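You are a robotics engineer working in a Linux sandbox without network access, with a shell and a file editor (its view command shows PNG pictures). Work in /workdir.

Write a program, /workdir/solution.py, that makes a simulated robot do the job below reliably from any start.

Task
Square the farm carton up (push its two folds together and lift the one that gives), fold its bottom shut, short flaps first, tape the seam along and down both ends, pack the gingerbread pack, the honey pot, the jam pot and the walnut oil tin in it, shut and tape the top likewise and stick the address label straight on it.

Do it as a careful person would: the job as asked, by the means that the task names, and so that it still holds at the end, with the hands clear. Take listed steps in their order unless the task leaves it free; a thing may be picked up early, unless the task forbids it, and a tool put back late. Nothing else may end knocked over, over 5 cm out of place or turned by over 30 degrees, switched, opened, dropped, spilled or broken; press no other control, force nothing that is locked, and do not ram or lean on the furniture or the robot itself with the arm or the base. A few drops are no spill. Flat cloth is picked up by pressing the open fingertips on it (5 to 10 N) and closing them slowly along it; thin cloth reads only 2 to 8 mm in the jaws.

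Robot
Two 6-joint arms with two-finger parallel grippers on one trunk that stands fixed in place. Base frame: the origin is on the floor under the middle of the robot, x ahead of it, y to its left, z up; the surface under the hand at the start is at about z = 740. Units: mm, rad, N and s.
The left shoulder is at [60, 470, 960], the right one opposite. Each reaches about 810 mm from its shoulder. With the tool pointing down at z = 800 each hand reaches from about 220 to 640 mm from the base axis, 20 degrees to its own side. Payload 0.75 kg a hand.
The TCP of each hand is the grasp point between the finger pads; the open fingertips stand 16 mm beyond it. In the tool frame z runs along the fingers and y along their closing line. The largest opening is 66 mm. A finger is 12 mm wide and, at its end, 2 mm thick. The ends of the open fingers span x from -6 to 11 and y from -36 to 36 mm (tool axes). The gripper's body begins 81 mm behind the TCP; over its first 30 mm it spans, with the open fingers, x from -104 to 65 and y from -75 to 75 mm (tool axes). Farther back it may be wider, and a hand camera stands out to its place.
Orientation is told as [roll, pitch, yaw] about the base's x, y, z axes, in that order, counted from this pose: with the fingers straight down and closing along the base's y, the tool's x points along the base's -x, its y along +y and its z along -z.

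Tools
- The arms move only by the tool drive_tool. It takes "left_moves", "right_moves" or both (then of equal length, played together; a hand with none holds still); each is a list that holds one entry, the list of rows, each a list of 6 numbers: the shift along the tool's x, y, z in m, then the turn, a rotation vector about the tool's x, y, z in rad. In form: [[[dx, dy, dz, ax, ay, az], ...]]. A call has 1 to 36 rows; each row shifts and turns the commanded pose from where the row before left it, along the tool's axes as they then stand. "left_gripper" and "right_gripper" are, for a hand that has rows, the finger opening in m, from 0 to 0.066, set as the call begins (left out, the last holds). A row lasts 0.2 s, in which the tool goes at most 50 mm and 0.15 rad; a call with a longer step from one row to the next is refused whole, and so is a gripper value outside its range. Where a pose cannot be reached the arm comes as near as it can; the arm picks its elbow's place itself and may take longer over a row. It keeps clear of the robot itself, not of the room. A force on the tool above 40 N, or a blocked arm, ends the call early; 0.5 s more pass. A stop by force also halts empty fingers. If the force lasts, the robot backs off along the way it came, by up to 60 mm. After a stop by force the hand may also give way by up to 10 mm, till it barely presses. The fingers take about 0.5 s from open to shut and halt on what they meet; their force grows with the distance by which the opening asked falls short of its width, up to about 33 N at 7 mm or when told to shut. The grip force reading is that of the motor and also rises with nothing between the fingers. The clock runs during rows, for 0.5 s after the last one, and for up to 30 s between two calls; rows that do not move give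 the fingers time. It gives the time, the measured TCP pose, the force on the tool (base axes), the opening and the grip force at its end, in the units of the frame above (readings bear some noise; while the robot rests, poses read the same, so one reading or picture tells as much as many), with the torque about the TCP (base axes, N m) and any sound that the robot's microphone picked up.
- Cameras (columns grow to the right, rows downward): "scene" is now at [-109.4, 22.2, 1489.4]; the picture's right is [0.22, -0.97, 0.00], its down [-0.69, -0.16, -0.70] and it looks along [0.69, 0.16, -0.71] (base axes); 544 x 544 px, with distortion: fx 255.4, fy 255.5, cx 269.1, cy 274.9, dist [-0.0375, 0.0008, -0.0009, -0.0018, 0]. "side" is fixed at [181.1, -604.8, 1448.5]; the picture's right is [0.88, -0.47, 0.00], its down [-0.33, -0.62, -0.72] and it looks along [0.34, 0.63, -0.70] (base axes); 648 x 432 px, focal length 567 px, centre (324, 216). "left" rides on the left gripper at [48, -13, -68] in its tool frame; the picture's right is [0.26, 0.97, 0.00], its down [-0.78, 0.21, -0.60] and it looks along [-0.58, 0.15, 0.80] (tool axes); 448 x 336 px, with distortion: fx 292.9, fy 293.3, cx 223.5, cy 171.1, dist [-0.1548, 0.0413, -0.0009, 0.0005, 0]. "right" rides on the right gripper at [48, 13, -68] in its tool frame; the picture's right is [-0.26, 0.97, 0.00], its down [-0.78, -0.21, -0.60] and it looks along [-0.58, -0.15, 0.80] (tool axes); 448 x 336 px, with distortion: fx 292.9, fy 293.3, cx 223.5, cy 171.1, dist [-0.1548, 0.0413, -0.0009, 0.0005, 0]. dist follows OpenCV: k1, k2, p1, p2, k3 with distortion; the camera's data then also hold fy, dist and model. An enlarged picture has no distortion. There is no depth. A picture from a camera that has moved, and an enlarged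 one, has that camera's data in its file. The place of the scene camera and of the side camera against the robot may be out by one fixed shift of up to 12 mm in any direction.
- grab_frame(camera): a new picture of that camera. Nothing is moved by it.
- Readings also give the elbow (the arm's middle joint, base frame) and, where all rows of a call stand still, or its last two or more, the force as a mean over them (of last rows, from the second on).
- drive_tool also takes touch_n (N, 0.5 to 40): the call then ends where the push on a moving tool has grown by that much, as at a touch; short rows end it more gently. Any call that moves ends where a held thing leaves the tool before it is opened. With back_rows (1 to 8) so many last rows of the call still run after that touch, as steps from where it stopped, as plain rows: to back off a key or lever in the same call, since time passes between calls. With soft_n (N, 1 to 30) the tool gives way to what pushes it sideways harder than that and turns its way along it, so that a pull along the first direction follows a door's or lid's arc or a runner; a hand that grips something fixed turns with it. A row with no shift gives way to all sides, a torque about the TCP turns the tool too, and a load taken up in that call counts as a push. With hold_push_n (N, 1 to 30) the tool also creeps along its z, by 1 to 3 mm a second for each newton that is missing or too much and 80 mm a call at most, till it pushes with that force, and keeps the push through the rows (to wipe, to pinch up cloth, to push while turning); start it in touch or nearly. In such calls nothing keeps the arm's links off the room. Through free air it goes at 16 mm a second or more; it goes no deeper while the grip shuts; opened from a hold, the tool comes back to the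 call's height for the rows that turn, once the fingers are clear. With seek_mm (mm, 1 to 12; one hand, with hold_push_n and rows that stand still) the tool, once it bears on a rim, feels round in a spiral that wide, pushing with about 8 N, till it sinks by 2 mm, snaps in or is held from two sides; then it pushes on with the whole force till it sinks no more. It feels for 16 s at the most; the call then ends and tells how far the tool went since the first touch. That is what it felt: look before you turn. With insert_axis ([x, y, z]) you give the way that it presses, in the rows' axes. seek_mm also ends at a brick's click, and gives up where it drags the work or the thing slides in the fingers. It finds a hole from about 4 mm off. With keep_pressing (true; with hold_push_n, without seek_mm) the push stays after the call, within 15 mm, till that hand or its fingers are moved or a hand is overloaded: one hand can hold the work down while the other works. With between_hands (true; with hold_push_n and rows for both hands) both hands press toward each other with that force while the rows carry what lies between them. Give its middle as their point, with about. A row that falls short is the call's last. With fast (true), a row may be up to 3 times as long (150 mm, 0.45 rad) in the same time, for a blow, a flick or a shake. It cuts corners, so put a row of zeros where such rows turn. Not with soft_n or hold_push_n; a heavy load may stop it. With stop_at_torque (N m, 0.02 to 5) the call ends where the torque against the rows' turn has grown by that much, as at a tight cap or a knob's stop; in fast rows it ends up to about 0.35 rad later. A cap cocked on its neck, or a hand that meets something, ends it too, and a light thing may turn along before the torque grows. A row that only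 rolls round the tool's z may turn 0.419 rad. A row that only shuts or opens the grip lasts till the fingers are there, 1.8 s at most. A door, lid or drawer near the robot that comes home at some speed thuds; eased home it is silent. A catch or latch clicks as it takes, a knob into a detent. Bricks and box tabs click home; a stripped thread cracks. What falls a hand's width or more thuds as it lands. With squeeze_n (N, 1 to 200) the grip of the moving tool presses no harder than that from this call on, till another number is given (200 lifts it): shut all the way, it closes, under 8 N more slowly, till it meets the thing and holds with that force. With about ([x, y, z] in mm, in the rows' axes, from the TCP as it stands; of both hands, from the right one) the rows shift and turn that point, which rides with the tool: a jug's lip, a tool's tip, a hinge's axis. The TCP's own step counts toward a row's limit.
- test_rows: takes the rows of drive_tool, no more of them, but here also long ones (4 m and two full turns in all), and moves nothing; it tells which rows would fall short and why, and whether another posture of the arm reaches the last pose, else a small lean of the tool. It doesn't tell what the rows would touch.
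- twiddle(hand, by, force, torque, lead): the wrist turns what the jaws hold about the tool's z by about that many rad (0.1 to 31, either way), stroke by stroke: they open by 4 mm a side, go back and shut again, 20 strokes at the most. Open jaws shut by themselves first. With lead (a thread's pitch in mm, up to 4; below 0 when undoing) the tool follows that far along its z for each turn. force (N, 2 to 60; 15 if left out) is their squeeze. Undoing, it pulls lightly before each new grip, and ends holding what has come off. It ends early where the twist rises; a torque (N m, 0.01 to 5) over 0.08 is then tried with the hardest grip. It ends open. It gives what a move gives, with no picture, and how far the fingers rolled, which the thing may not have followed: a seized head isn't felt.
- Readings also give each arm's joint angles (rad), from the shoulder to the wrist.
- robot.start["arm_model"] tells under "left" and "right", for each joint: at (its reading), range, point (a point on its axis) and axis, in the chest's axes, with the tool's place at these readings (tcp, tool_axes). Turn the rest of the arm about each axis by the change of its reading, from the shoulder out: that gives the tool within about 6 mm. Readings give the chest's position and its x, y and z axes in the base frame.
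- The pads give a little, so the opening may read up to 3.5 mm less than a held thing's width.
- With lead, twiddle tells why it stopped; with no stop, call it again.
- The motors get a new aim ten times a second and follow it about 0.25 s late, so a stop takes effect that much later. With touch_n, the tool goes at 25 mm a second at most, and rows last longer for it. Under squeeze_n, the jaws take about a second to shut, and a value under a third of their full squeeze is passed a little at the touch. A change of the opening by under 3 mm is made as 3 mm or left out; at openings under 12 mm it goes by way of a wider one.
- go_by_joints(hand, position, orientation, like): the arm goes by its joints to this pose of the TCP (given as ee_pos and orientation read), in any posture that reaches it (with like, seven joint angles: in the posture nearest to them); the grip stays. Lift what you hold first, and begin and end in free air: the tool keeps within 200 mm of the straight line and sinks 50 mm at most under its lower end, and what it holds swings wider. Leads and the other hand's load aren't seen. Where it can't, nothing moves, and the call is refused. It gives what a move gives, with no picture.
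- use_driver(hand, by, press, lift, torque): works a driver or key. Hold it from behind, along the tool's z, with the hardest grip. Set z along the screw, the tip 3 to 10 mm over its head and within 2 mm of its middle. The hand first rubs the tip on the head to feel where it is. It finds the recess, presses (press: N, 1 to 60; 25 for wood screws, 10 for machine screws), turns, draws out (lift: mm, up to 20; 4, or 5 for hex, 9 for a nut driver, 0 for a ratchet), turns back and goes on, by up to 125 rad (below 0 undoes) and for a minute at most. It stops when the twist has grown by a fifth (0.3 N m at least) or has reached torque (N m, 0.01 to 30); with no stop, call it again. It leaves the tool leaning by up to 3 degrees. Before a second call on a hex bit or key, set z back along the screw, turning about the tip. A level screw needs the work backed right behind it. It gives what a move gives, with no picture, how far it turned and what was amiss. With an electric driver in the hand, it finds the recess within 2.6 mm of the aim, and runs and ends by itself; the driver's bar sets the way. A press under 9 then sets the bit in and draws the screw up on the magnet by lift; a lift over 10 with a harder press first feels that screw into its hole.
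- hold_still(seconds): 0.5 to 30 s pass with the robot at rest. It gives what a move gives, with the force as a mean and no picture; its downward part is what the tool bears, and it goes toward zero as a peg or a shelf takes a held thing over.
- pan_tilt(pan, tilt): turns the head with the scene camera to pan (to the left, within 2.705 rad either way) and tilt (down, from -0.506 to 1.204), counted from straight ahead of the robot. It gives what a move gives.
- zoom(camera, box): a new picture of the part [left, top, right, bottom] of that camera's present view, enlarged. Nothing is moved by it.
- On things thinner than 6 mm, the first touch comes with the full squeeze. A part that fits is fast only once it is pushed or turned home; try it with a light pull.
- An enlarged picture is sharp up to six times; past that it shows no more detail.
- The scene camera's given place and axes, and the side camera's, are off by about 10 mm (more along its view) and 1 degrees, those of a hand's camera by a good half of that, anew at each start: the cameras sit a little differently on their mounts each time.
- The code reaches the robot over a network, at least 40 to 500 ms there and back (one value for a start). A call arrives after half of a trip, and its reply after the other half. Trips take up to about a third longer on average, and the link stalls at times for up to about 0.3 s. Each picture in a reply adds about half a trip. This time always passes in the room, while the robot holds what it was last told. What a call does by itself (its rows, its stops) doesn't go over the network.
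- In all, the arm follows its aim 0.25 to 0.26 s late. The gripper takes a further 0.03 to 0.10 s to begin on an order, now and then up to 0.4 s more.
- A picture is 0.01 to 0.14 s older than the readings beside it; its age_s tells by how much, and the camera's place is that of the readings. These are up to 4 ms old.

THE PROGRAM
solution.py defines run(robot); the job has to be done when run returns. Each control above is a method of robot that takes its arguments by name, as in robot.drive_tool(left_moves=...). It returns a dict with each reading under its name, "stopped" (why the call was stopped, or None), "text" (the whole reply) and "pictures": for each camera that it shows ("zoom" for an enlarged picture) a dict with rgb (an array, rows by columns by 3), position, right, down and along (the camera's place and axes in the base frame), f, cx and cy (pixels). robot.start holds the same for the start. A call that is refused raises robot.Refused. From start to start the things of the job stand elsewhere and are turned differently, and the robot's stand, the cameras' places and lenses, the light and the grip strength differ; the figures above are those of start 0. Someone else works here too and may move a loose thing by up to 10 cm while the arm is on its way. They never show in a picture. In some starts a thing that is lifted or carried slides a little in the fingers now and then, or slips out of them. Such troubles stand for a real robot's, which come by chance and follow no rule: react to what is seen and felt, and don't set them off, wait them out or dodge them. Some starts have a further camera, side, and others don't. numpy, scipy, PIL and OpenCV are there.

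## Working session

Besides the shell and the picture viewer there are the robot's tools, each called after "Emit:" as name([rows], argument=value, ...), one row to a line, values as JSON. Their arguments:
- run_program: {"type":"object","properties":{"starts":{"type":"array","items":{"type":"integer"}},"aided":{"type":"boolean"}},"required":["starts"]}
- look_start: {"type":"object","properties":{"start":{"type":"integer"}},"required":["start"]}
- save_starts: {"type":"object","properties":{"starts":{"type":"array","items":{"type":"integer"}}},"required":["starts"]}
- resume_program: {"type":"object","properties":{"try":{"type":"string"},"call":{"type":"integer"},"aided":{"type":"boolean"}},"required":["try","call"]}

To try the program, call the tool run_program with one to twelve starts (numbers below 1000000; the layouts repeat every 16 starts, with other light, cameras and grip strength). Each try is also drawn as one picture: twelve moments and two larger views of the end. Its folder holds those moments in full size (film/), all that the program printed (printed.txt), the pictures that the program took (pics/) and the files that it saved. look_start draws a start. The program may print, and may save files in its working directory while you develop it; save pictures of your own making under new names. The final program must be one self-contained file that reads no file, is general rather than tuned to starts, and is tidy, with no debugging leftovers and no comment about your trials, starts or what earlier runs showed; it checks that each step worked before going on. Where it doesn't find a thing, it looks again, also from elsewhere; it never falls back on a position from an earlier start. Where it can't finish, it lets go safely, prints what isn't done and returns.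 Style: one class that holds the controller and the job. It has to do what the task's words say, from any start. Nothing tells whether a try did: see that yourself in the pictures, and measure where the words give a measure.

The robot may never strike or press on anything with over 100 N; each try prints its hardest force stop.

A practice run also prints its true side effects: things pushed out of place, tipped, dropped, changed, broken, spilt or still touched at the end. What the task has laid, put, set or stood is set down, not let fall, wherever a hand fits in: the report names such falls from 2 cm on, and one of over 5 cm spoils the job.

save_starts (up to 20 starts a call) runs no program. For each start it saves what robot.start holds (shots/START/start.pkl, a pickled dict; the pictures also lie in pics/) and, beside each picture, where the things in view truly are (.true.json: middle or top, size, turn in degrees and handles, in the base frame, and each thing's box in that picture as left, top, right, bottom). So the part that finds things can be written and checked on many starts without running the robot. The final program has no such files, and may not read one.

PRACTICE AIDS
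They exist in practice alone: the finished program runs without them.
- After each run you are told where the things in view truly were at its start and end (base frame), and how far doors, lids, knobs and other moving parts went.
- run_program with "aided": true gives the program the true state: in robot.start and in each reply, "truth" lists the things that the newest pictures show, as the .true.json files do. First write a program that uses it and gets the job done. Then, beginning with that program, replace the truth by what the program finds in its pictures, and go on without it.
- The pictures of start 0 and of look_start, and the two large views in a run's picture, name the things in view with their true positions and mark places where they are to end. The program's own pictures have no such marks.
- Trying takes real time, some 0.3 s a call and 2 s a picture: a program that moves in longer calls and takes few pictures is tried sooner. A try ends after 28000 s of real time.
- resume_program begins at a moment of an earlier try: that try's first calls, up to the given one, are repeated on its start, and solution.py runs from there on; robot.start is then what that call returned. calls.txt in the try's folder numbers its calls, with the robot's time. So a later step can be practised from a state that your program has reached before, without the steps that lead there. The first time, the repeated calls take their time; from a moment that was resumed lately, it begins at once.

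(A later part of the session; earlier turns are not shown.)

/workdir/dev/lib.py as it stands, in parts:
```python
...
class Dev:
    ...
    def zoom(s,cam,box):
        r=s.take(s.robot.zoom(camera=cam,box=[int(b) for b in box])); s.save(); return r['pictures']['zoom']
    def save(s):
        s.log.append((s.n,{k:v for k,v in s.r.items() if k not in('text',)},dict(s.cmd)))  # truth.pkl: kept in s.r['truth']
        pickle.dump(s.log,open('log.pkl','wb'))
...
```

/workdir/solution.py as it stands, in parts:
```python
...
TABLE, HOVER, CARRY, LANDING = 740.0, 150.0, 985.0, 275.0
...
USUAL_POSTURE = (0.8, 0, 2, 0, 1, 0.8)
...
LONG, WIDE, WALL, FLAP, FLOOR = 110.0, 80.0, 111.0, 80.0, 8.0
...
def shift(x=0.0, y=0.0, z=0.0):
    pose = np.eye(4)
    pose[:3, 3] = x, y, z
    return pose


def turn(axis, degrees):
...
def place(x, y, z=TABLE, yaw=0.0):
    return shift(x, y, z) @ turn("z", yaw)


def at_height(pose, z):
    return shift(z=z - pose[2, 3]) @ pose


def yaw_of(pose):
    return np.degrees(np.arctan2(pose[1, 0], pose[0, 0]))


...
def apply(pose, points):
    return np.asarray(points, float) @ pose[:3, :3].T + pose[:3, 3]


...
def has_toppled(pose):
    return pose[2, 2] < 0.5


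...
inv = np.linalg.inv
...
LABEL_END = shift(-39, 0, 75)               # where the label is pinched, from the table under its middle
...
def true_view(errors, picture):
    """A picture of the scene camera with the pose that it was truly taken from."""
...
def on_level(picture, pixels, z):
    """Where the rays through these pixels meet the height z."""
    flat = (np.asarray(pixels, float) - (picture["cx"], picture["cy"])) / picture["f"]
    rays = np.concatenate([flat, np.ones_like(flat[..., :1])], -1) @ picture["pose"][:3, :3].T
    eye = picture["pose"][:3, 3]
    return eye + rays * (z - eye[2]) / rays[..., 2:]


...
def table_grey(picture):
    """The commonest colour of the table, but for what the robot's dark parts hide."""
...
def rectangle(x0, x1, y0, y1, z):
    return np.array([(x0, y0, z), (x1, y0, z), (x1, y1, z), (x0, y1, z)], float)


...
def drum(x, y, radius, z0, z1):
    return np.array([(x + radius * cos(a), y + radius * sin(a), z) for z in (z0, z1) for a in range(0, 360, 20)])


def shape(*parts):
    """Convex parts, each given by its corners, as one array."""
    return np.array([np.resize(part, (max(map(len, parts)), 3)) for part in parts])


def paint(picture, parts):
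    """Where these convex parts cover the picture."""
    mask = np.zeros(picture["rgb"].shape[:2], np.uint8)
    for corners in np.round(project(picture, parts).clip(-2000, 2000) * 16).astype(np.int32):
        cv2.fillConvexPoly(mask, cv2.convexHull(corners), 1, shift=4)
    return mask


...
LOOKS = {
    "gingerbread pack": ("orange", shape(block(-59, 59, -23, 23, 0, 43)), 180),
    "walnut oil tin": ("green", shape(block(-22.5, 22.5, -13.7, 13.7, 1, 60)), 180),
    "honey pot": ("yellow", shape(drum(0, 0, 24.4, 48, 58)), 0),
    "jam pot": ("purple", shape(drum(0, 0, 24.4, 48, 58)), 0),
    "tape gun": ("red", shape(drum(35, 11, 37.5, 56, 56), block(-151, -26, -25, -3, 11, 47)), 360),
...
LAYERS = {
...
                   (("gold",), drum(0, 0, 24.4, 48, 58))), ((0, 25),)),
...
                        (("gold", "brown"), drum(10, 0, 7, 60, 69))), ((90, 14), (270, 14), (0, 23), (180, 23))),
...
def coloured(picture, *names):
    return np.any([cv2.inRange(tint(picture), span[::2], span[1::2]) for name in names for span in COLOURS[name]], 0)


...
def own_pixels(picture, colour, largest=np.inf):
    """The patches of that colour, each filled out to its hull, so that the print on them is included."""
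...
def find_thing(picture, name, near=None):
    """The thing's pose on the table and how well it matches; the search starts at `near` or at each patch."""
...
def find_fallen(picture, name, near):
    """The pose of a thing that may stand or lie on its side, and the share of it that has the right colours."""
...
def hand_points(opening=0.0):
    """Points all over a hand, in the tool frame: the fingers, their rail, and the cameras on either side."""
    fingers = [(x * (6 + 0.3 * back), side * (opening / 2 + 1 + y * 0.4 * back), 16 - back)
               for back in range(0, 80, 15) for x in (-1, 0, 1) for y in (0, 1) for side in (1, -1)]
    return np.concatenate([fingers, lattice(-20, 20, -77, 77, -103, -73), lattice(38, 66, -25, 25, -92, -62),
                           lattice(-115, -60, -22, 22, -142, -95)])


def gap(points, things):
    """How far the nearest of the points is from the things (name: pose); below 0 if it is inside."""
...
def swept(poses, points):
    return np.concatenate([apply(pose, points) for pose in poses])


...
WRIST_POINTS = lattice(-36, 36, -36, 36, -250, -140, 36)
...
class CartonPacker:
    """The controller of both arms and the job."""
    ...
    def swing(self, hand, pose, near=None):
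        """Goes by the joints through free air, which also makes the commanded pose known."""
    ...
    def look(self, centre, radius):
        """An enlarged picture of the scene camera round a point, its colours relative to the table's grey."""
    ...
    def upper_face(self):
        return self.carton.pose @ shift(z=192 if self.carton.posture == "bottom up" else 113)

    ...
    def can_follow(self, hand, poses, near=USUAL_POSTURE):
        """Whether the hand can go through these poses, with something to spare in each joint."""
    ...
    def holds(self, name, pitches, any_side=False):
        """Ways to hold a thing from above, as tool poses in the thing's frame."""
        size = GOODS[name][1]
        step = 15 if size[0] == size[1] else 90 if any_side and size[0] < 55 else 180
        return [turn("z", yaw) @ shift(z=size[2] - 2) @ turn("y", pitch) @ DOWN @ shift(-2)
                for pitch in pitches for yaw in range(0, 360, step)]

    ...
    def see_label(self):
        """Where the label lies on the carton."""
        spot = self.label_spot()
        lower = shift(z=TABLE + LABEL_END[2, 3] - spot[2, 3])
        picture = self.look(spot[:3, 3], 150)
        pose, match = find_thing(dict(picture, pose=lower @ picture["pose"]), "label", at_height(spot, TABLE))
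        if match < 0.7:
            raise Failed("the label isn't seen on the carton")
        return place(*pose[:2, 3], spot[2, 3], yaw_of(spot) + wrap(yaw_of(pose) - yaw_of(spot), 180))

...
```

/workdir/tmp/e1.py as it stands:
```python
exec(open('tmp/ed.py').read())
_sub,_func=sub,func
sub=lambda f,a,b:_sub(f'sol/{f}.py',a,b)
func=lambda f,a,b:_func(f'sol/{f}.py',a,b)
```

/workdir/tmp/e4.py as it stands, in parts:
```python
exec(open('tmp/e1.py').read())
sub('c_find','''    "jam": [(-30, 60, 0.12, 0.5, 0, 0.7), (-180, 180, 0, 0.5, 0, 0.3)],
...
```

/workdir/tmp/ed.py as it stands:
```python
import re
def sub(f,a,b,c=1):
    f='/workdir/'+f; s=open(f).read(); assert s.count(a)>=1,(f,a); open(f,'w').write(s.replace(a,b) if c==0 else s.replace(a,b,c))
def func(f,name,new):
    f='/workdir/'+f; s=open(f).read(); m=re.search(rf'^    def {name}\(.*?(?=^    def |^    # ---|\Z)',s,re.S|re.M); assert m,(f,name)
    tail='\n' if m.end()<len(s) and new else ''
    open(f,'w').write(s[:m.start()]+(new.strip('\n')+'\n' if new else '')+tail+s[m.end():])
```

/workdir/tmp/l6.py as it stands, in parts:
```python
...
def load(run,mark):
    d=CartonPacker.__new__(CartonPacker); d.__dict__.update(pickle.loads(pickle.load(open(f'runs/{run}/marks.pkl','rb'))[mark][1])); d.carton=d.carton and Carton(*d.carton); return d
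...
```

View /workdir/tmp/m.png

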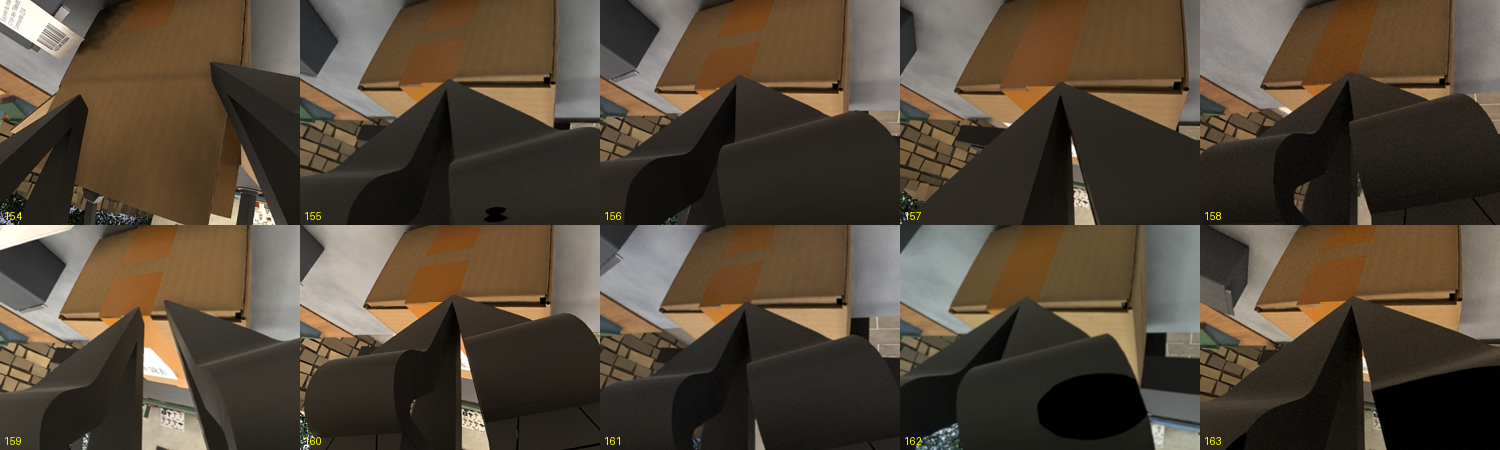

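View /workdir/tmp/m2.png

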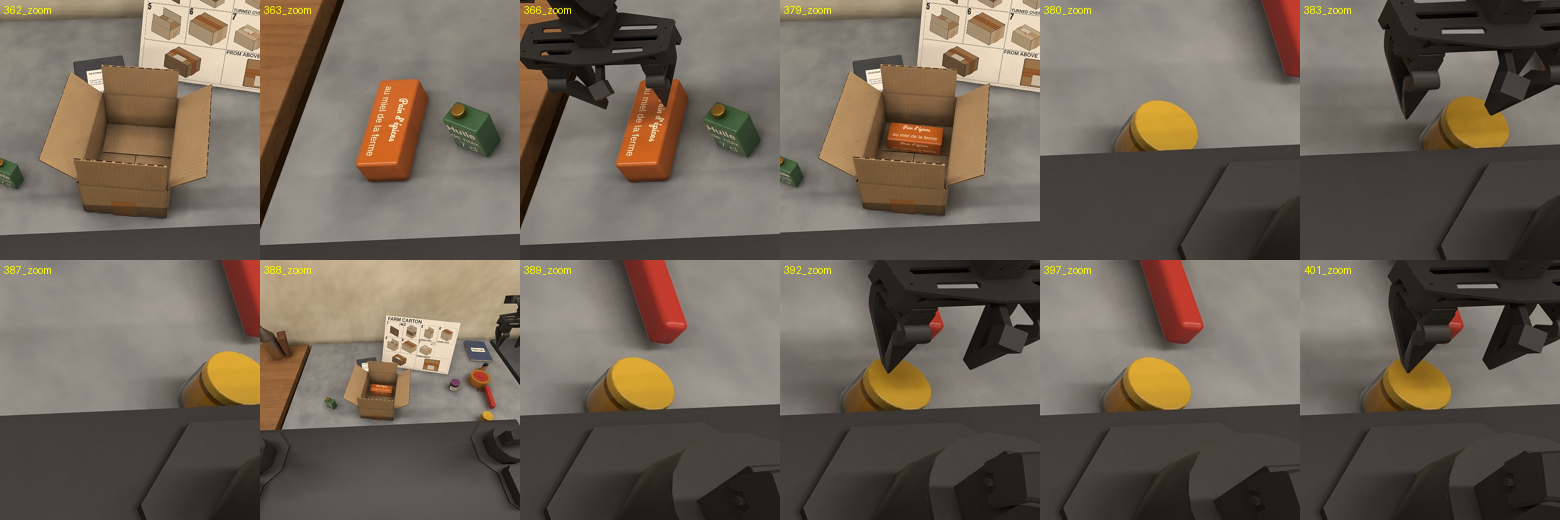

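View /workdir/tmp/m3.png

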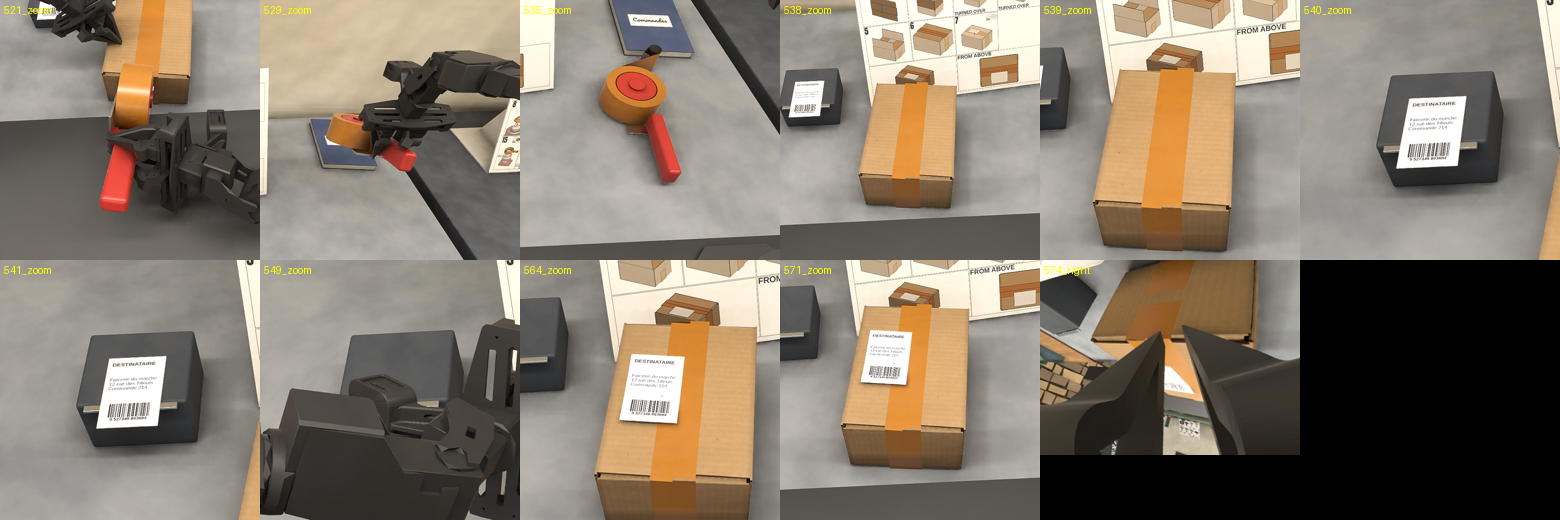

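```bash
cd /workdir; cat sol/c_find.py; cat sol/b_see.py | sed -n 1,110p; grep -n '"platform"' sol/*.py | head -5
```

```text
# Ranges of hue, saturation and brightness, all against the table's grey.
COLOURS = {
    "grey": [(-180, 180, 0, 0.16, 0.68, 1.4)],
    "white": [(-180, 180, 0, 0.2, 1.45, 9)],
    "dark": [(-180, 180, 0, 0.3, 0, 0.66)],
    "card": [(48, 70, 0.26, 0.64, 0.4, 1.7)],
    "shaded card": [(40, 72, 0.3, 0.75, 0.12, 0.4)],
    "tape": [(42, 70, 0.7, 9, 0.4, 9)],
    "orange": [(25, 48, 0.25, 9, 0.4, 9), (48, 56, 0.6, 9, 0.4, 9), (56, 62, 0.6, 9, 1.42, 9)],
    "yellow": [(73, 92, 0.55, 9, 0.95, 9)],
    "purple": [(-60, -22, 0.35, 9, 0.45, 9)],
    "green": [(98, 170, 0.13, 9, 0.2, 1.3)],
    "ink": [(78, 170, 0.15, 9, 0.3, 1.3)],
    "red": [(-8, 24, 0.6, 9, 0.4, 9)],
    "gold": [(65, 92, 0.45, 1.25, 0.55, 9)],
    "honey": [(65, 92, 1.0, 9, 0.55, 9), (62, 92, 0.25, 9, 0.2, 0.9)],
    "jam": [(-35, 60, 0.12, 0.7, 0, 0.55), (-180, 180, 0, 0.7, 0, 0.3)],
    "paper": [(20, 70, 0.1, 0.32, 0.8, 9), (-180, 180, 0, 0.7, 1.45, 9)],
    "brown": [(30, 92, 0.25, 9, 0, 0.6)],
}

# How things are told: the colour, the parts that have it, and the turn after which they look the same.
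LOOKS = {
    "gingerbread pack": ("orange", shape(block(-59, 59, -23, 23, 0, 43)), 180),
    "walnut oil tin": ("green", shape(block(-22.5, 22.5, -13.7, 13.7, 1, 60)), 180),
    "honey pot": ("yellow", shape(drum(0, 0, 24.4, 48, 58)), 0),
    "jam pot": ("purple", shape(drum(0, 0, 24.4, 48, 58)), 0),
    "tape gun": ("red", shape(drum(35, 11, 37.5, 56, 56), block(-151, -26, -25, -3, 11, 47)), 360),
    "label": ("white", shape(rectangle(-50, 50, -32, 32, 75)), 180),
    "poster": ("white", shape(apply(turn("y", -63.5), rectangle(0, 302, -210, 210, 0))), 360),
    "flat carton": ("card", shape(block(-136, 136, -190, 190, 0, 10)), 180),
}

# What tells the two ways round apart: the feeder behind the label, the print on the carton's long wall.
MARKS = {"label": (("dark",), shape(block(-26, 92, -60, 60, 0, 75))),
         "flat carton": (("ink", "red"), shape(rectangle(-50, 50, -180, -10, 10)))}

# What may topple when it falls: its parts from the bottom up with their colours, and for each side that it can lie
# on, its turn about its own axis and the height of that axis.
LAYERS = {
    "honey pot": (((("honey", "paper"), drum(0, 0, 24, 1, 43)), (("brown",), drum(0, 0, 21, 43, 48)),
                   (("gold",), drum(0, 0, 24.4, 48, 58))), ((0, 25),)),
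    "jam pot": (((("jam", "paper"), drum(0, 0, 23, 1, 48)), (("purple",), drum(0, 0, 24.4, 48, 58))), ((0, 25),)),
    "walnut oil tin": (((("green", "paper"), block(-22.5, 22.5, -13.7, 13.7, 1, 60)),
                        (("gold", "brown"), drum(10, 0, 7, 60, 69))), ((90, 14), (270, 14), (0, 23), (180, 23))),
}


def tint(picture):
    """The picture as hue, saturation and brightness."""
    if "tint" not in picture:
        red, green, blue = np.log(picture["rgb"] + 0.02).transpose(2, 0, 1)
        picture["tint"] = np.dstack([np.degrees(np.arctan2(green - blue, red - green)),
                                     np.hypot(green - blue, red - green), picture["rgb"].max(2)])
    return picture["tint"]


def coloured(picture, *names):
    return np.any([cv2.inRange(tint(picture), span[::2], span[1::2]) for name in names for span in COLOURS[name]], 0)


def evidence_for(picture, own):
    """For each pixel: 1 where it is the thing's own, -1 on the table or the poster, a little less than 0 elsewhere."""
    against = np.where(coloured(picture, "grey", "white"), -1.0, np.where(coloured(picture, "dark"), 0.0, -0.3))
    return cv2.GaussianBlur(np.where(own, 1.0, against).astype(np.float32), (0, 0), 1.5)


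def climb(score, start, steps, rounds):
    """The numbers near `start` with the highest score, and that score."""
    scaled = np.divide(start, steps)
    for size in rounds:
        simplex = np.vstack([scaled, scaled + size * np.eye(len(steps))])
        best = minimize(lambda numbers: -score(numbers * steps), scaled, method="Nelder-Mead",
                        options={"initial_simplex": simplex, "xatol": size / 25, "fatol": np.inf})
        scaled = best.x
    return scaled * steps, -best.fun


def total(evidence, mask):
    return cv2.mean(evidence, mask)[0] * cv2.countNonZero(mask)


def fit_shape(picture, evidence, parts_of, start, steps, rounds=(1, 0.3)):
    """The numbers near `start` for which the parts cover the most evidence, and how much they cover."""
    return climb(lambda numbers: total(evidence, paint(picture, parts_of(numbers))), start, steps, rounds)


def agreement(picture, own, parts):
    """How well the parts and the coloured patches that they touch match, from 0 to 1; dark pixels may hide them."""
    mask = paint(picture, parts) > 0
    patches = cv2.connectedComponents(np.uint8(own))[1]
    counts = np.bincount(patches[mask & own], minlength=patches.max() + 1)
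    touched = (counts > 0.1 * counts.sum())[patches]
    hidden = mask & ~own & coloured(picture, "dark")
    return (mask & own).sum() / max(1, ((mask | touched) & ~hidden).sum() + 0.25 * hidden.sum())


def own_pixels(picture, colour, largest=np.inf):
    """The patches of that colour, each filled out to its hull, so that the print on them is included."""
    size = int(picture["f"] / 200) | 1
    own = cv2.medianBlur(np.uint8(coloured(picture, colour)), 5)
    own = cv2.morphologyEx(own, cv2.MORPH_CLOSE, np.ones((size, size)))
    for contour in cv2.findContours(own, cv2.RETR_EXTERNAL, cv2.CHAIN_APPROX_SIMPLE)[0]:
        if cv2.contourArea(contour) < largest:
            cv2.fillConvexPoly(own, cv2.convexHull(contour), 1)
    return own > 0


def find_thing(picture, name, near=None):
    """The thing's pose on the table and how well it matches; the search starts at `near` or at each patch."""
    colour, parts, period = LOOKS[name]
    middle = parts[0].mean(0)
    own = own_pixels(picture, colour, 3 * (np.ptp(parts[0], axis=0).max() * picture["f"] / 750) ** 2)
    starts = []
    if near is None:
        _, _, stats, centres = cv2.connectedComponentsWithStats(np.uint8(own))
        for area, centre in zip(stats[1:, 4], on_level(picture, centres[1:], TABLE + middle[2])):
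            expected = paint(picture, parts[:1] - middle + centre).sum()
            if 150 < centre[0] < 950 and abs(centre[1]) < 750 and 0.12 * expected < area < 2.5 * expected:
                starts += [[place(*centre[:2], TABLE, yaw) @ shift(*-middle[:2]) for yaw in range(0, period or 1, 30)]]
    else:
        starts = [[near]]
    evidence, found = evidence_for(picture, own), []
    steps = np.array([np.ptp(parts[0], axis=0).max() / 10] * 2 + [10] * (period > 0))

    def parts_of(numbers):
        return apply(place(*numbers[:2], TABLE, *numbers[2:]), parts)

    for poses in starts:
        tries = [fit_shape(picture, evidence, parts_of, (*pose[:2, 3], yaw_of(pose))[:len(steps)], steps, (1,))
                 for pose in poses]
        numbers = fit_shape(picture, evidence, parts_of, max(tries, key=lambda fit: fit[1])[0], steps, (0.5, 0.15))[0]
        found.append((place(*numbers[:2], TABLE, *numbers[2:]), agreement(picture, own, parts_of(numbers))))
    pose, match = max(found, key=lambda fit: fit[1], default=(None, 0.0))
    if name in MARKS and match:
        colours, mark = MARKS[name]
        marked = coloured(picture, *colours)
        pose = max(pose, pose @ turn("z", 180), key=lambda way: marked[paint(picture, apply(way, mark)) > 0].sum())
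    return pose, match


def find_fallen(picture, name, near):
    """The pose of a thing that may stand or lie on its side, and the share of it that has the right colours."""
    (layers, sides), half, own = LAYERS[name], GOODS[name][1][2] / 2, coloured(picture, LOOKS[name][0])
    x, y, _ = on_level(picture, project(picture, apply(near, LOOKS[name][1][0].mean(0))), TABLE + half)
    right = [coloured(picture, *colours) for colours, _ in layers]
    evidence = [cv2.GaussianBlur(np.float32(2 * pixels - 1 + own), (0, 0), 1.5) for pixels in right]

    def masks(pose):
        """Each layer's number with what can be seen of it."""
        parts, covered = [apply(pose, part) for _, part in layers], np.zeros_like(own)
        for i in np.argsort([np.linalg.norm(part.mean(0) - picture["pose"][:3, 3]) for part in parts]):
            mask = paint(picture, [parts[i]]) > covered
            covered |= mask
            yield i, mask

    def fit(posture, start, rounds):
        def pose_of(numbers):
            return place(*numbers[:2], TABLE, numbers[2]) @ posture

        numbers, score = climb(lambda at: sum(total(evidence[i], np.uint8(mask)) for i, mask in masks(pose_of(at))),
                               start, (12, 12, 20), rounds)
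        return score, posture, numbers, pose_of(numbers)

    postures = [shift()] + [shift(z=z) @ turn("y", 90) @ turn("z", roll) @ shift(z=-half) for roll, z in sides]
    tries = [fit(posture, (x, y, yaw), (1,)) for posture in postures for yaw in range(0, 360, 45)]
    pose = fit(*max(tries, key=lambda tried: tried[0])[1:3], (0.5, 0.15))[3]
    area, matching, its_own = np.sum([(mask.sum(), right[i][mask].sum(), own[mask].sum())
                                      for i, mask in masks(pose)], axis=0)
    return pose, matching / area if its_own > 0.06 * area else 0.0


def project(picture, points):
    local = (np.asarray(points, float) - picture["pose"][:3, 3]) @ picture["pose"][:3, :3]
    return local[..., :2] / local[..., 2:] * picture["f"] + (picture["cx"], picture["cy"])


def on_level(picture, pixels, z):
    """Where the rays through these pixels meet the height z."""
    flat = (np.asarray(pixels, float) - (picture["cx"], picture["cy"])) / picture["f"]
    rays = np.concatenate([flat, np.ones_like(flat[..., :1])], -1) @ picture["pose"][:3, :3].T
    eye = picture["pose"][:3, 3]
    return eye + rays * (z - eye[2]) / rays[..., 2:]


def sample(image, pixels):
    pixels = np.asarray(pixels, np.float32)
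    flat = pixels.reshape(len(pixels), -1, 2)
    return cv2.remap(image, flat, None, cv2.INTER_LINEAR, borderValue=np.nan).reshape(pixels.shape[:-1])


def table_grey(picture):
    """The commonest colour of the table, but for what the robot's dark parts hide."""
    grid = [(x, y, TABLE) for x in range(260, 640, 8) for y in range(-480, 481, 8)]
    colours = np.log([sample(channel, project(picture, grid)) + 1 for channel in cv2.split(picture["rgb"])]).T
    colours = colours[np.isfinite(colours).all(1)]
    colours = colours[colours.mean(1) > np.percentile(colours.mean(1), 70) - 0.6]
    tints = colours - colours.mean(1, keepdims=True)
    alike = [np.linalg.norm(tints - tint, axis=1) < 0.05 for tint in tints[::23]]
    return np.exp(np.median(colours[max(alike, key=np.sum)], axis=0))


def prism(lower, upper):
    """The side faces between two rings of points."""
    lower, upper = np.asarray(lower, float), np.asarray(upper, float)
    return np.stack([lower, np.roll(lower, -1, 0), np.roll(upper, -1, 0), upper], 1)


def rectangle(x0, x1, y0, y1, z):
    return np.array([(x0, y0, z), (x1, y0, z), (x1, y1, z), (x0, y1, z)], float)


def block(x0, x1, y0, y1, z0, z1):
    return np.concatenate([rectangle(x0, x1, y0, y1, z0), rectangle(x0, x1, y0, y1, z1)])


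def drum(x, y, radius, z0, z1):
    return np.array([(x + radius * cos(a), y + radius * sin(a), z) for z in (z0, z1) for a in range(0, 360, 20)])


def shape(*parts):
    """Convex parts, each given by its corners, as one array."""
    return np.array([np.resize(part, (max(map(len, parts)), 3)) for part in parts])


def paint(picture, parts):
    """Where these convex parts cover the picture."""
    mask = np.zeros(picture["rgb"].shape[:2], np.uint8)
    for corners in np.round(project(picture, parts).clip(-2000, 2000) * 16).astype(np.int32):
        cv2.fillConvexPoly(mask, cv2.convexHull(corners), 1, shift=4)
    return mask


def outline(picture, faces, spacing=5.0):
    """Points on the faces' outline in the picture: (corner, next corner, share between them), and the way out."""
    corners = project(picture, faces).reshape(-1, 2)
    first = np.arange(len(corners))
    second = first - first % 4 + (first + 1) % 4
    counts = (np.linalg.norm(corners[second] - corners, axis=1) / spacing).astype(int)
    first, second = np.repeat(first, counts), np.repeat(second, counts)
    share = np.concatenate([(np.arange(count) + 0.5) / count for count in counts])[:, None]
    along = corners[second] - corners[first]
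    pixels = corners[first] + share * along
    normal = along[:, ::-1] * (1, -1) / np.linalg.norm(along, axis=1, keepdims=True)
    mask = paint(picture, faces).astype(np.float32)
    way = sample(mask, pixels - 1.6 * normal) - sample(mask, pixels + 1.6 * normal)
    keep = np.abs(way) > 0.7
    return first[keep], second[keep], share[keep], (normal * np.sign(way)[:, None])[keep]


def between(faces, first, second, share):
    corners = faces.reshape(-1, 3)
    return corners[first] + share * (corners[second] - corners[first])


def find_edges(image, pixels, normals, reach):
    """How far along each normal the image drops by a clear step, which is 1 or more; nan where it doesn't."""
    steps = np.arange(-reach - 3, reach + 4)
    profile = sample(image, pixels[:, None] + steps[:, None] * normals[:, None])
    drop = profile[:, :-4] + profile[:, 1:-3] / 2 - profile[:, 3:-1] / 2 - profile[:, 4:]
    before, at, after = drop[:, :-2] / 1.5, drop[:, 1:-1] / 1.5, drop[:, 2:] / 1.5
    good = (at > 1) & (at >= before) & (at > after)
    best = np.argmax(np.where(good, np.minimum(at, 2) - np.abs(steps[3:-3]) / reach, -np.inf), axis=1)
    before, at, after, good = (values[np.arange(len(best)), best] for values in (before, at, after, good))
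    fraction = (after - before) / np.maximum(2 * (2 * at - before - after), 1e-6)
    return np.where(good, steps[3:-3][best] + fraction, np.nan)


def shift_scores(image, pixels, normals, reach):
    """For each shift of an outline in the picture, up to `reach`, the share of it that lies on clear steps."""
    padded = np.pad(image, reach + 8, constant_values=np.nan)
    size = 2 * reach + 1
    score = np.zeros((size, size), np.float32)
    for pixel, normal in zip(np.clip(pixels, 0, np.array(image.shape[::-1]) - 1), normals):
        (u, v), (s, t) = (np.round(pixel + way * normal).astype(int) + 8 for way in (-2.5, 2.5))
        score += np.nan_to_num(np.clip(padded[v:v + size, u:u + size] - padded[t:t + size, s:s + size], -1, 1))
    return score / max(1, len(pixels))


def finger_ends(width):
sol/d_room.py:13:    "platform": [(-300, 180, -620, 620, 75, 93)],
sol/m_control.py:12:        self.things = {"platform": place(0, 0)}
sol/n_watch.py:12:        for name, pose in self.obstacles("poster", "platform", "label", "open carton").items():
sol/o_clear.py:104:        if (gap(points, {"platform": self.things["platform"]}) < 5
```

```bash
cd /workdir; grep -n "^def true_view" -A14 sol/*.py | cut -d- -f3- ; cat > tmp/u.py <<'E'
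import json,glob
from PIL import Image
exec(open('/workdir/solution.py').read())
np.set_printoptions(precision=2,suppress=True)
def raw(f):
    j=json.load(open(f[:-4]+'.json')); j={k:np.array(v) for k,v in j.items()}; j['rgb']=np.array(Image.open(f).convert('RGB')); return j
def pic(f,grey=np.ones(3,np.float32)):
    p=raw(f); return true_view(np.zeros(28),dict(p,rgb=cv2.GaussianBlur(p['rgb'].astype(np.float32),(0,0),0.7)/grey))
def grey_of(r): return table_grey(pic(sorted(glob.glob(r+'/pics/*zoom.png'))[0]))
E
python3 - <<'E'
exec(open('tmp/u.py').read())
r='runs/175_start154'; g=grey_of(r); tiles=[]
def tile(p,own,parts):
    im=np.clip(p['rgb']*110,0,255).astype(np.uint8).copy(); im[own]=im[own]//2+np.array((0,0,127),np.uint8)
    cv2.drawContours(im,cv2.findContours(paint(p,parts),cv2.RETR_LIST,cv2.CHAIN_APPROX_NONE)[0],-1,(255,0,0),2); tiles.append(cv2.resize(im,(380,380)))
for n,at in (('380',(214,-417)),('389',(218,-513)),('397',(218,-513))):
    p=pic(f'{r}/pics/{n}_zoom.png',g); pose,m=find_thing(p,'honey pot',place(*at)); fallen,fit=find_fallen(p,'honey pot',pose)
    print(n,pose[:3,3],m,'fallen',fallen[:3,3],has_toppled(fallen),fit)
    if n!='397': tile(p,own_pixels(p,'yellow'),apply(fallen,shape(*[part for _,part in LAYERS['honey pot'][0]][:1]*1,drum(0,0,24.4,48,58))))
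r='runs/175_start159'; g=grey_of(r); print(g)
p=pic(r+'/pics/564_zoom.png',g); spot=place(366,25,856,-7); lower=shift(z=TABLE+LABEL_END[2,3]-spot[2,3]); q=dict(p,pose=lower@p['pose'])
pose,m=find_thing(q,'label',at_height(spot,TABLE)); print(pose[:2,3],yaw_of(pose),m)
parts=LOOKS['label'][1]; own=own_pixels(q,'white',3*(100*q['f']/750)**2); tile(q,own,apply(pose,parts)); tile(q,coloured(q,'white'),apply(pose,parts))
Image.fromarray(np.hstack(tiles)).save('tmp/m.png')
E
```

```text
sol/a_head.py:179:def true_view(errors, picture):
    """A picture of the scene camera with the pose that it was truly taken from."""
    moved, turned = np.split(errors[CAMERA_ERRORS], 2)
    pose = shift(*(picture["position"] + moved))
    axes = np.column_stack([picture["right"], picture["down"], picture["along"]])
    pose[:3, :3] = cv2.Rodrigues(np.radians(turned))[0] @ axes
    return dict(picture, pose=pose)


def weight_torques(hand, joints, load):
    """The joint torques from the arm's own weight and from a load (kg, place in the tool frame)."""
    frames, tool = arm_frames(hand, joints)
    points = frames[:, :3, 3]
    axes = np.array([frame[:3, i] * (-SIDE[hand] if i == 2 else 1)
                     for frame, i in zip(frames, (2, 1, 1, 2, 1, 2))])
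380 [ 209.87 -403.44  740.  ] 0.8664556219955446 fallen [ 211.65 -404.88  740.  ] False 0.5584567928053178
389 [ 213.5  -496.19  740.  ] 0.8572801907288843 fallen [ 214.68 -497.73  740.  ] False 0.5980961325023478
397 [ 213.51 -496.27  740.  ] 0.859328745530737 fallen [ 214.84 -497.71  740.  ] False 0.6006572489437071
[157.74 154.51 148.6 ]
[379.94  18.86] 172.11184326365853 0.1934175203746283
```

View /workdir/tmp/m.png

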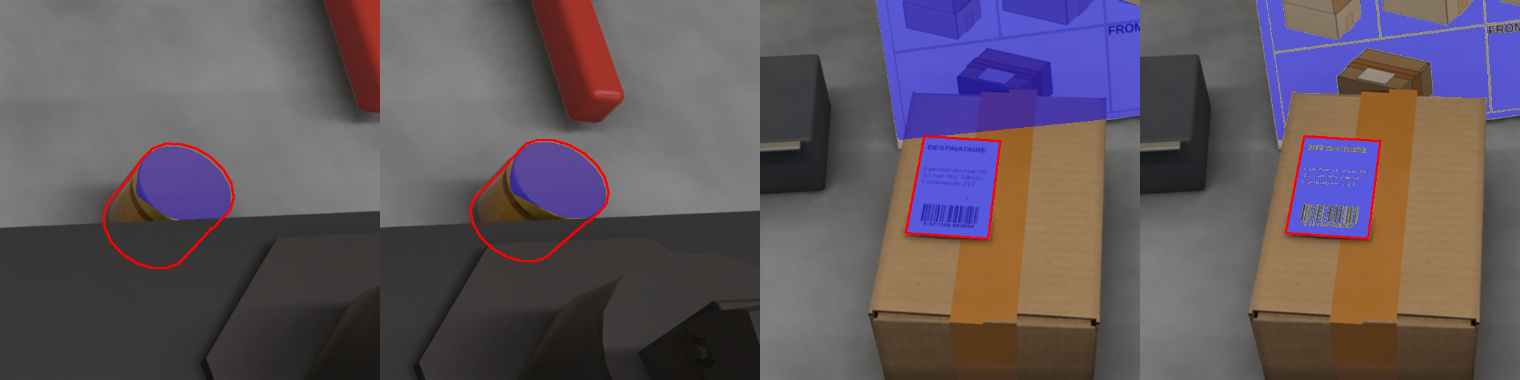

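```bash
cd /workdir; python3 - <<'E'
exec(open('tmp/e1.py').read())
sub('t_label','''        picture = self.look(spot[:3, 3], 150)
        pose, match = find_thing(dict(picture, pose=lower @ picture["pose"]), "label", at_height(spot, TABLE))
''','''        picture = self.look(spot[:3, 3], 150)
        face = paint(picture, apply(self.upper_face(), shape(rectangle(10 - LONG, LONG - 10, -WIDE, WIDE - 3, 0))))
        picture = dict(picture, pose=lower @ picture["pose"], rgb=picture["rgb"] * face[..., None])
        pose, match = find_thing(picture, "label", at_height(spot, TABLE))
''')
E
dev/final; grep -n "def upper_face" -A5 solution.py; python3 - <<'E'
exec(open('tmp/u.py').read())
# the close-up is centred on the label's spot, which gives the carton's pose as the program had it
for r,k in [(r,(-2,-1)) for r in sorted(glob.glob('runs/173_start*'))]+[('runs/175_start159',(-2,))]:
    g=grey_of(r); out=[]
    for i in k:
        p=pic(sorted(glob.glob(r+'/pics/*zoom.png'))[i],g); h,w=p['rgb'].shape[:2]
        c=on_level(p,(w/2,h/2),855.5)
        if abs(c[1])>150: continue
        s=CartonPacker.__new__(CartonPacker); yaw=-2 if r.endswith('151') else -8
        for dy in (0,-5,5):
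            top=place(*c[:2],854,yaw)@shift(0,-36+dy); s.upper_face=lambda:top; s.look=lambda *a:dict(p)
            ms=[]; ft=find_thing
            def spy(*a): 
                x=ft(*a); ms.append(x[1]); return x
            globals()['find_thing']=spy
            l=s.see_label(); globals()['find_thing']=ft
            out.append('%.2f/%.1f'%(ms[0],yaw_of(l)))
    print(r[-3:],*out)
E
cat sol/[a-y]_*.py > solution.py; cat >> solution.py <<'E'

def run(robot):
    s = CartonPacker(robot)
    pose = place(218, -513)
    shown = 0
    for pitch, lean in ((8, 0), (-15, 0), (-30, 0), (30, 0), (0, 15)):
        out = []
        for yaw, hold in zip(range(0, 360, 15), s.holds("honey pot", [pitch])):
            grasp = pose @ hold @ turn("x", lean)
            if yaw % 30 or not s.can_follow("right", [shift(z=HOVER) @ grasp, grasp]):
                continue
            points = swept([grasp, shift(z=45) @ grasp], np.concatenate([hand_points(66), WRIST_POINTS]))
            room = gap(points, {"platform": place(0, 0)})
            if room < 0:
                continue
            try:
                s.swing("right", shift(z=HOVER) @ grasp, USUAL_POSTURE)
            except Stopped as e:
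                out.append(f"{yaw}:{room:.0f}:swing"); continue
            step = (inv(grasp) @ shift(z=-10) @ grasp)[:3, 3] / 1000
            text = robot.test_rows(right_moves=[[[*step.tolist(), 0, 0, 0]] * 15])["text"]
            if shown < 2 or shown < 4 and "short" in text:
                print(yaw, text[:330]); shown += 1
            import re
            m = re.search(r"rows? (\d+)", text)
            out.append(f"{yaw}:{room:.0f}:{m.group(1) if m else 'ok'}")
        print(pitch, lean, *out)
E
cp solution.py tmp/probe154.py
```

```text
2103 solution.py
1005:    def upper_face(self):
1006-        return self.carton.pose @ shift(z=192 if self.carton.posture == "bottom up" else 113)
1007-
1008-    def views(self):
1009-        """Pictures of the table: the whole, its halves, and at last what the hands' cameras see of it."""
1010-        yield self.look((430, -50, TABLE), 720)
144 0.98/-8.7 0.98/-8.5 0.98/-8.6
145 0.97/-8.5 0.97/-8.5 0.97/-8.5
146 0.97/-10.0 0.97/-10.0 0.98/-10.0
147 0.99/-9.6 0.99/-9.6 0.99/-9.6
148 0.99/-10.4 0.99/-10.4 0.99/-10.3
149 0.98/-8.7 0.98/-8.6 0.98/-8.6
150 0.96/-10.7 0.96/-11.3 0.96/-11.5
151 0.99/-2.4 0.99/-2.4 0.99/-2.5
152 0.94/-9.3 0.94/-9.4 0.94/-9.4
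153 0.98/-9.5 0.99/-9.5 0.99/-9.3
159 0.97/-7.4 0.97/-7.5 0.97/-7.5
```

Emit:
resume_program(try="175_start154", call=3)

```text
start 154: the program ran to its end; ended at 29 s after 26 calls; force stops 0; side effects: none; picture: runs/176_start154/film.png
truly, at the start (base frame, mm): farm carton middle [274.0, -55.0, 742.0], turned -68.0 degrees; gingerbread pack middle [279.0, 168.0, 761.0], turned 160.0 degrees; farm carton inside top [228.0, -74.0, 823.0], turned -68.0 degrees; honey pot middle [214.0, -417.0, 769.0], turned 2.0 degrees; jam pot middle [308.0, -416.0, 769.0], turned -97.0 degrees; walnut oil tin middle [340.0, 261.0, 774.0], turned 65.0 degrees; address label middle [539.0, 67.0, 815.0], turned -81.0 degrees; farm carton left top flap middle [348.0, 8.0, 748.0], turned to 0.0 degrees (shut 90.0, open 0.0); farm carton front top flap middle [363.0, -18.0, 742.0], turned to 0.0 degrees (shut 90.0, open 0.0); farm carton left wall middle [262.0, -27.0, 748.0], turned to 2.0 degrees (shut 90.0, open 0.0); farm carton back wall middle [334.0, -203.0, 751.0], turned to 178.0 degrees (shut 90.0, open 0.0); label feeder middle [572.0, 72.0, 777.0], turned -81.0 degrees; farm carton back bottom flap middle [245.0, -239.0, 751.0], turned to 0.0 degrees (shut 90.0, open 0.0); farm carton back top flap middle [424.0, -166.0, 751.0], turned to 0.0 degrees (shut 90.0, open 0.0); farm carton left bottom flap middle [177.0, -62.0, 748.0], turned to 0.0 degrees (shut 90.0, open 0.0); farm carton front bottom flap middle [185.0, -91.0, 742.0], turned to 0.0 degrees (shut 90.0, open 0.0)
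truly, at the end (base frame, mm): farm carton middle [274.0, -55.0, 742.0], turned -68.0 degrees; gingerbread pack middle [279.0, 168.0, 761.0], turned 160.0 degrees; farm carton inside top [228.0, -74.0, 823.0], turned -68.0 degrees; honey pot middle [214.0, -417.0, 769.0], turned 2.0 degrees; jam pot middle [308.0, -416.0, 769.0], turned -97.0 degrees; walnut oil tin middle [340.0, 261.0, 774.0], turned 65.0 degrees; address label middle [539.0, 67.0, 815.0], turned -81.0 degrees; red tape gun middle [428.0, -586.0, 769.0], turned -10.0 degrees; farm carton back bottom flap middle [245.0, -239.0, 751.0], turned to 0.0 degrees (shut 90.0, open 0.0); farm carton back wall middle [334.0, -203.0, 751.0], turned to 178.0 degrees (shut 90.0, open 0.0); farm carton back top flap middle [424.0, -166.0, 751.0], turned to 0.0 degrees (shut 90.0, open 0.0)
truly, parts that move: farm carton left top flap turns from 90 (shut) to 0 (open) degrees: 0 at the start, 0 to 0 on the way, 0 at the end; farm carton front top flap turns from 90 (shut) to 0 (open) degrees: 0 at the start, 0 to 0 on the way, 0 at the end; farm carton left wall turns from 90 (shut) to 0 (open) degrees: 2 at the start, 2 to 2 on the way, 2 at the end; farm carton back wall turns from 90 (shut) to 0 (open) degrees: 178 at the start, 178 to 178 on the way, 178 at the end; farm carton back bottom flap turns from 90 (shut) to 0 (open) degrees: 0 at the start, 0 to 0 on the way, 0 at the end; farm carton back top flap turns from 90 (shut) to 0 (open) degrees: 0 at the start, 0 to 0 on the way, 0 at the end; farm carton left bottom flap turns from 90 (shut) to 0 (open) degrees: 0 at the start, 0 to 0 on the way, 0 at the end; farm carton front bottom flap turns from 90 (shut) to 0 (open) degrees: 0 at the start, 0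 to 0 on the way, 0 at the end
0 every row is in reach
30 every row is in reach
180 right hand would fall short: row 8, 9, 10, 11, 12, 13, 14, 15 (row 8: the arm would meet the robot's body; short by 7.0 mm and 0.0 rad; no clear posture reaches the last pose from here; it does with the tool turned by [0.0, 0.524, 0.0] rad about the base axes)
8 0 0:24:ok 30:0:ok 180:7:8 330:0:ok
-15 0 210:1:ok
-30 0 210:8:ok
30 0 0:27:ok 30:11:ok 330:11:ok
0 right hand would fall short: row 13, 14, 15 (row 13: the arm would meet the robot's body; short by 7.0 mm and 0.0 rad; no clear posture reaches the last pose from here; it does with the tool turned by [-0.192, 0.175, -0.052] rad about the base axes)
0 15 0:12:13 180:8:13 210:3:ok 330:5:ok
```

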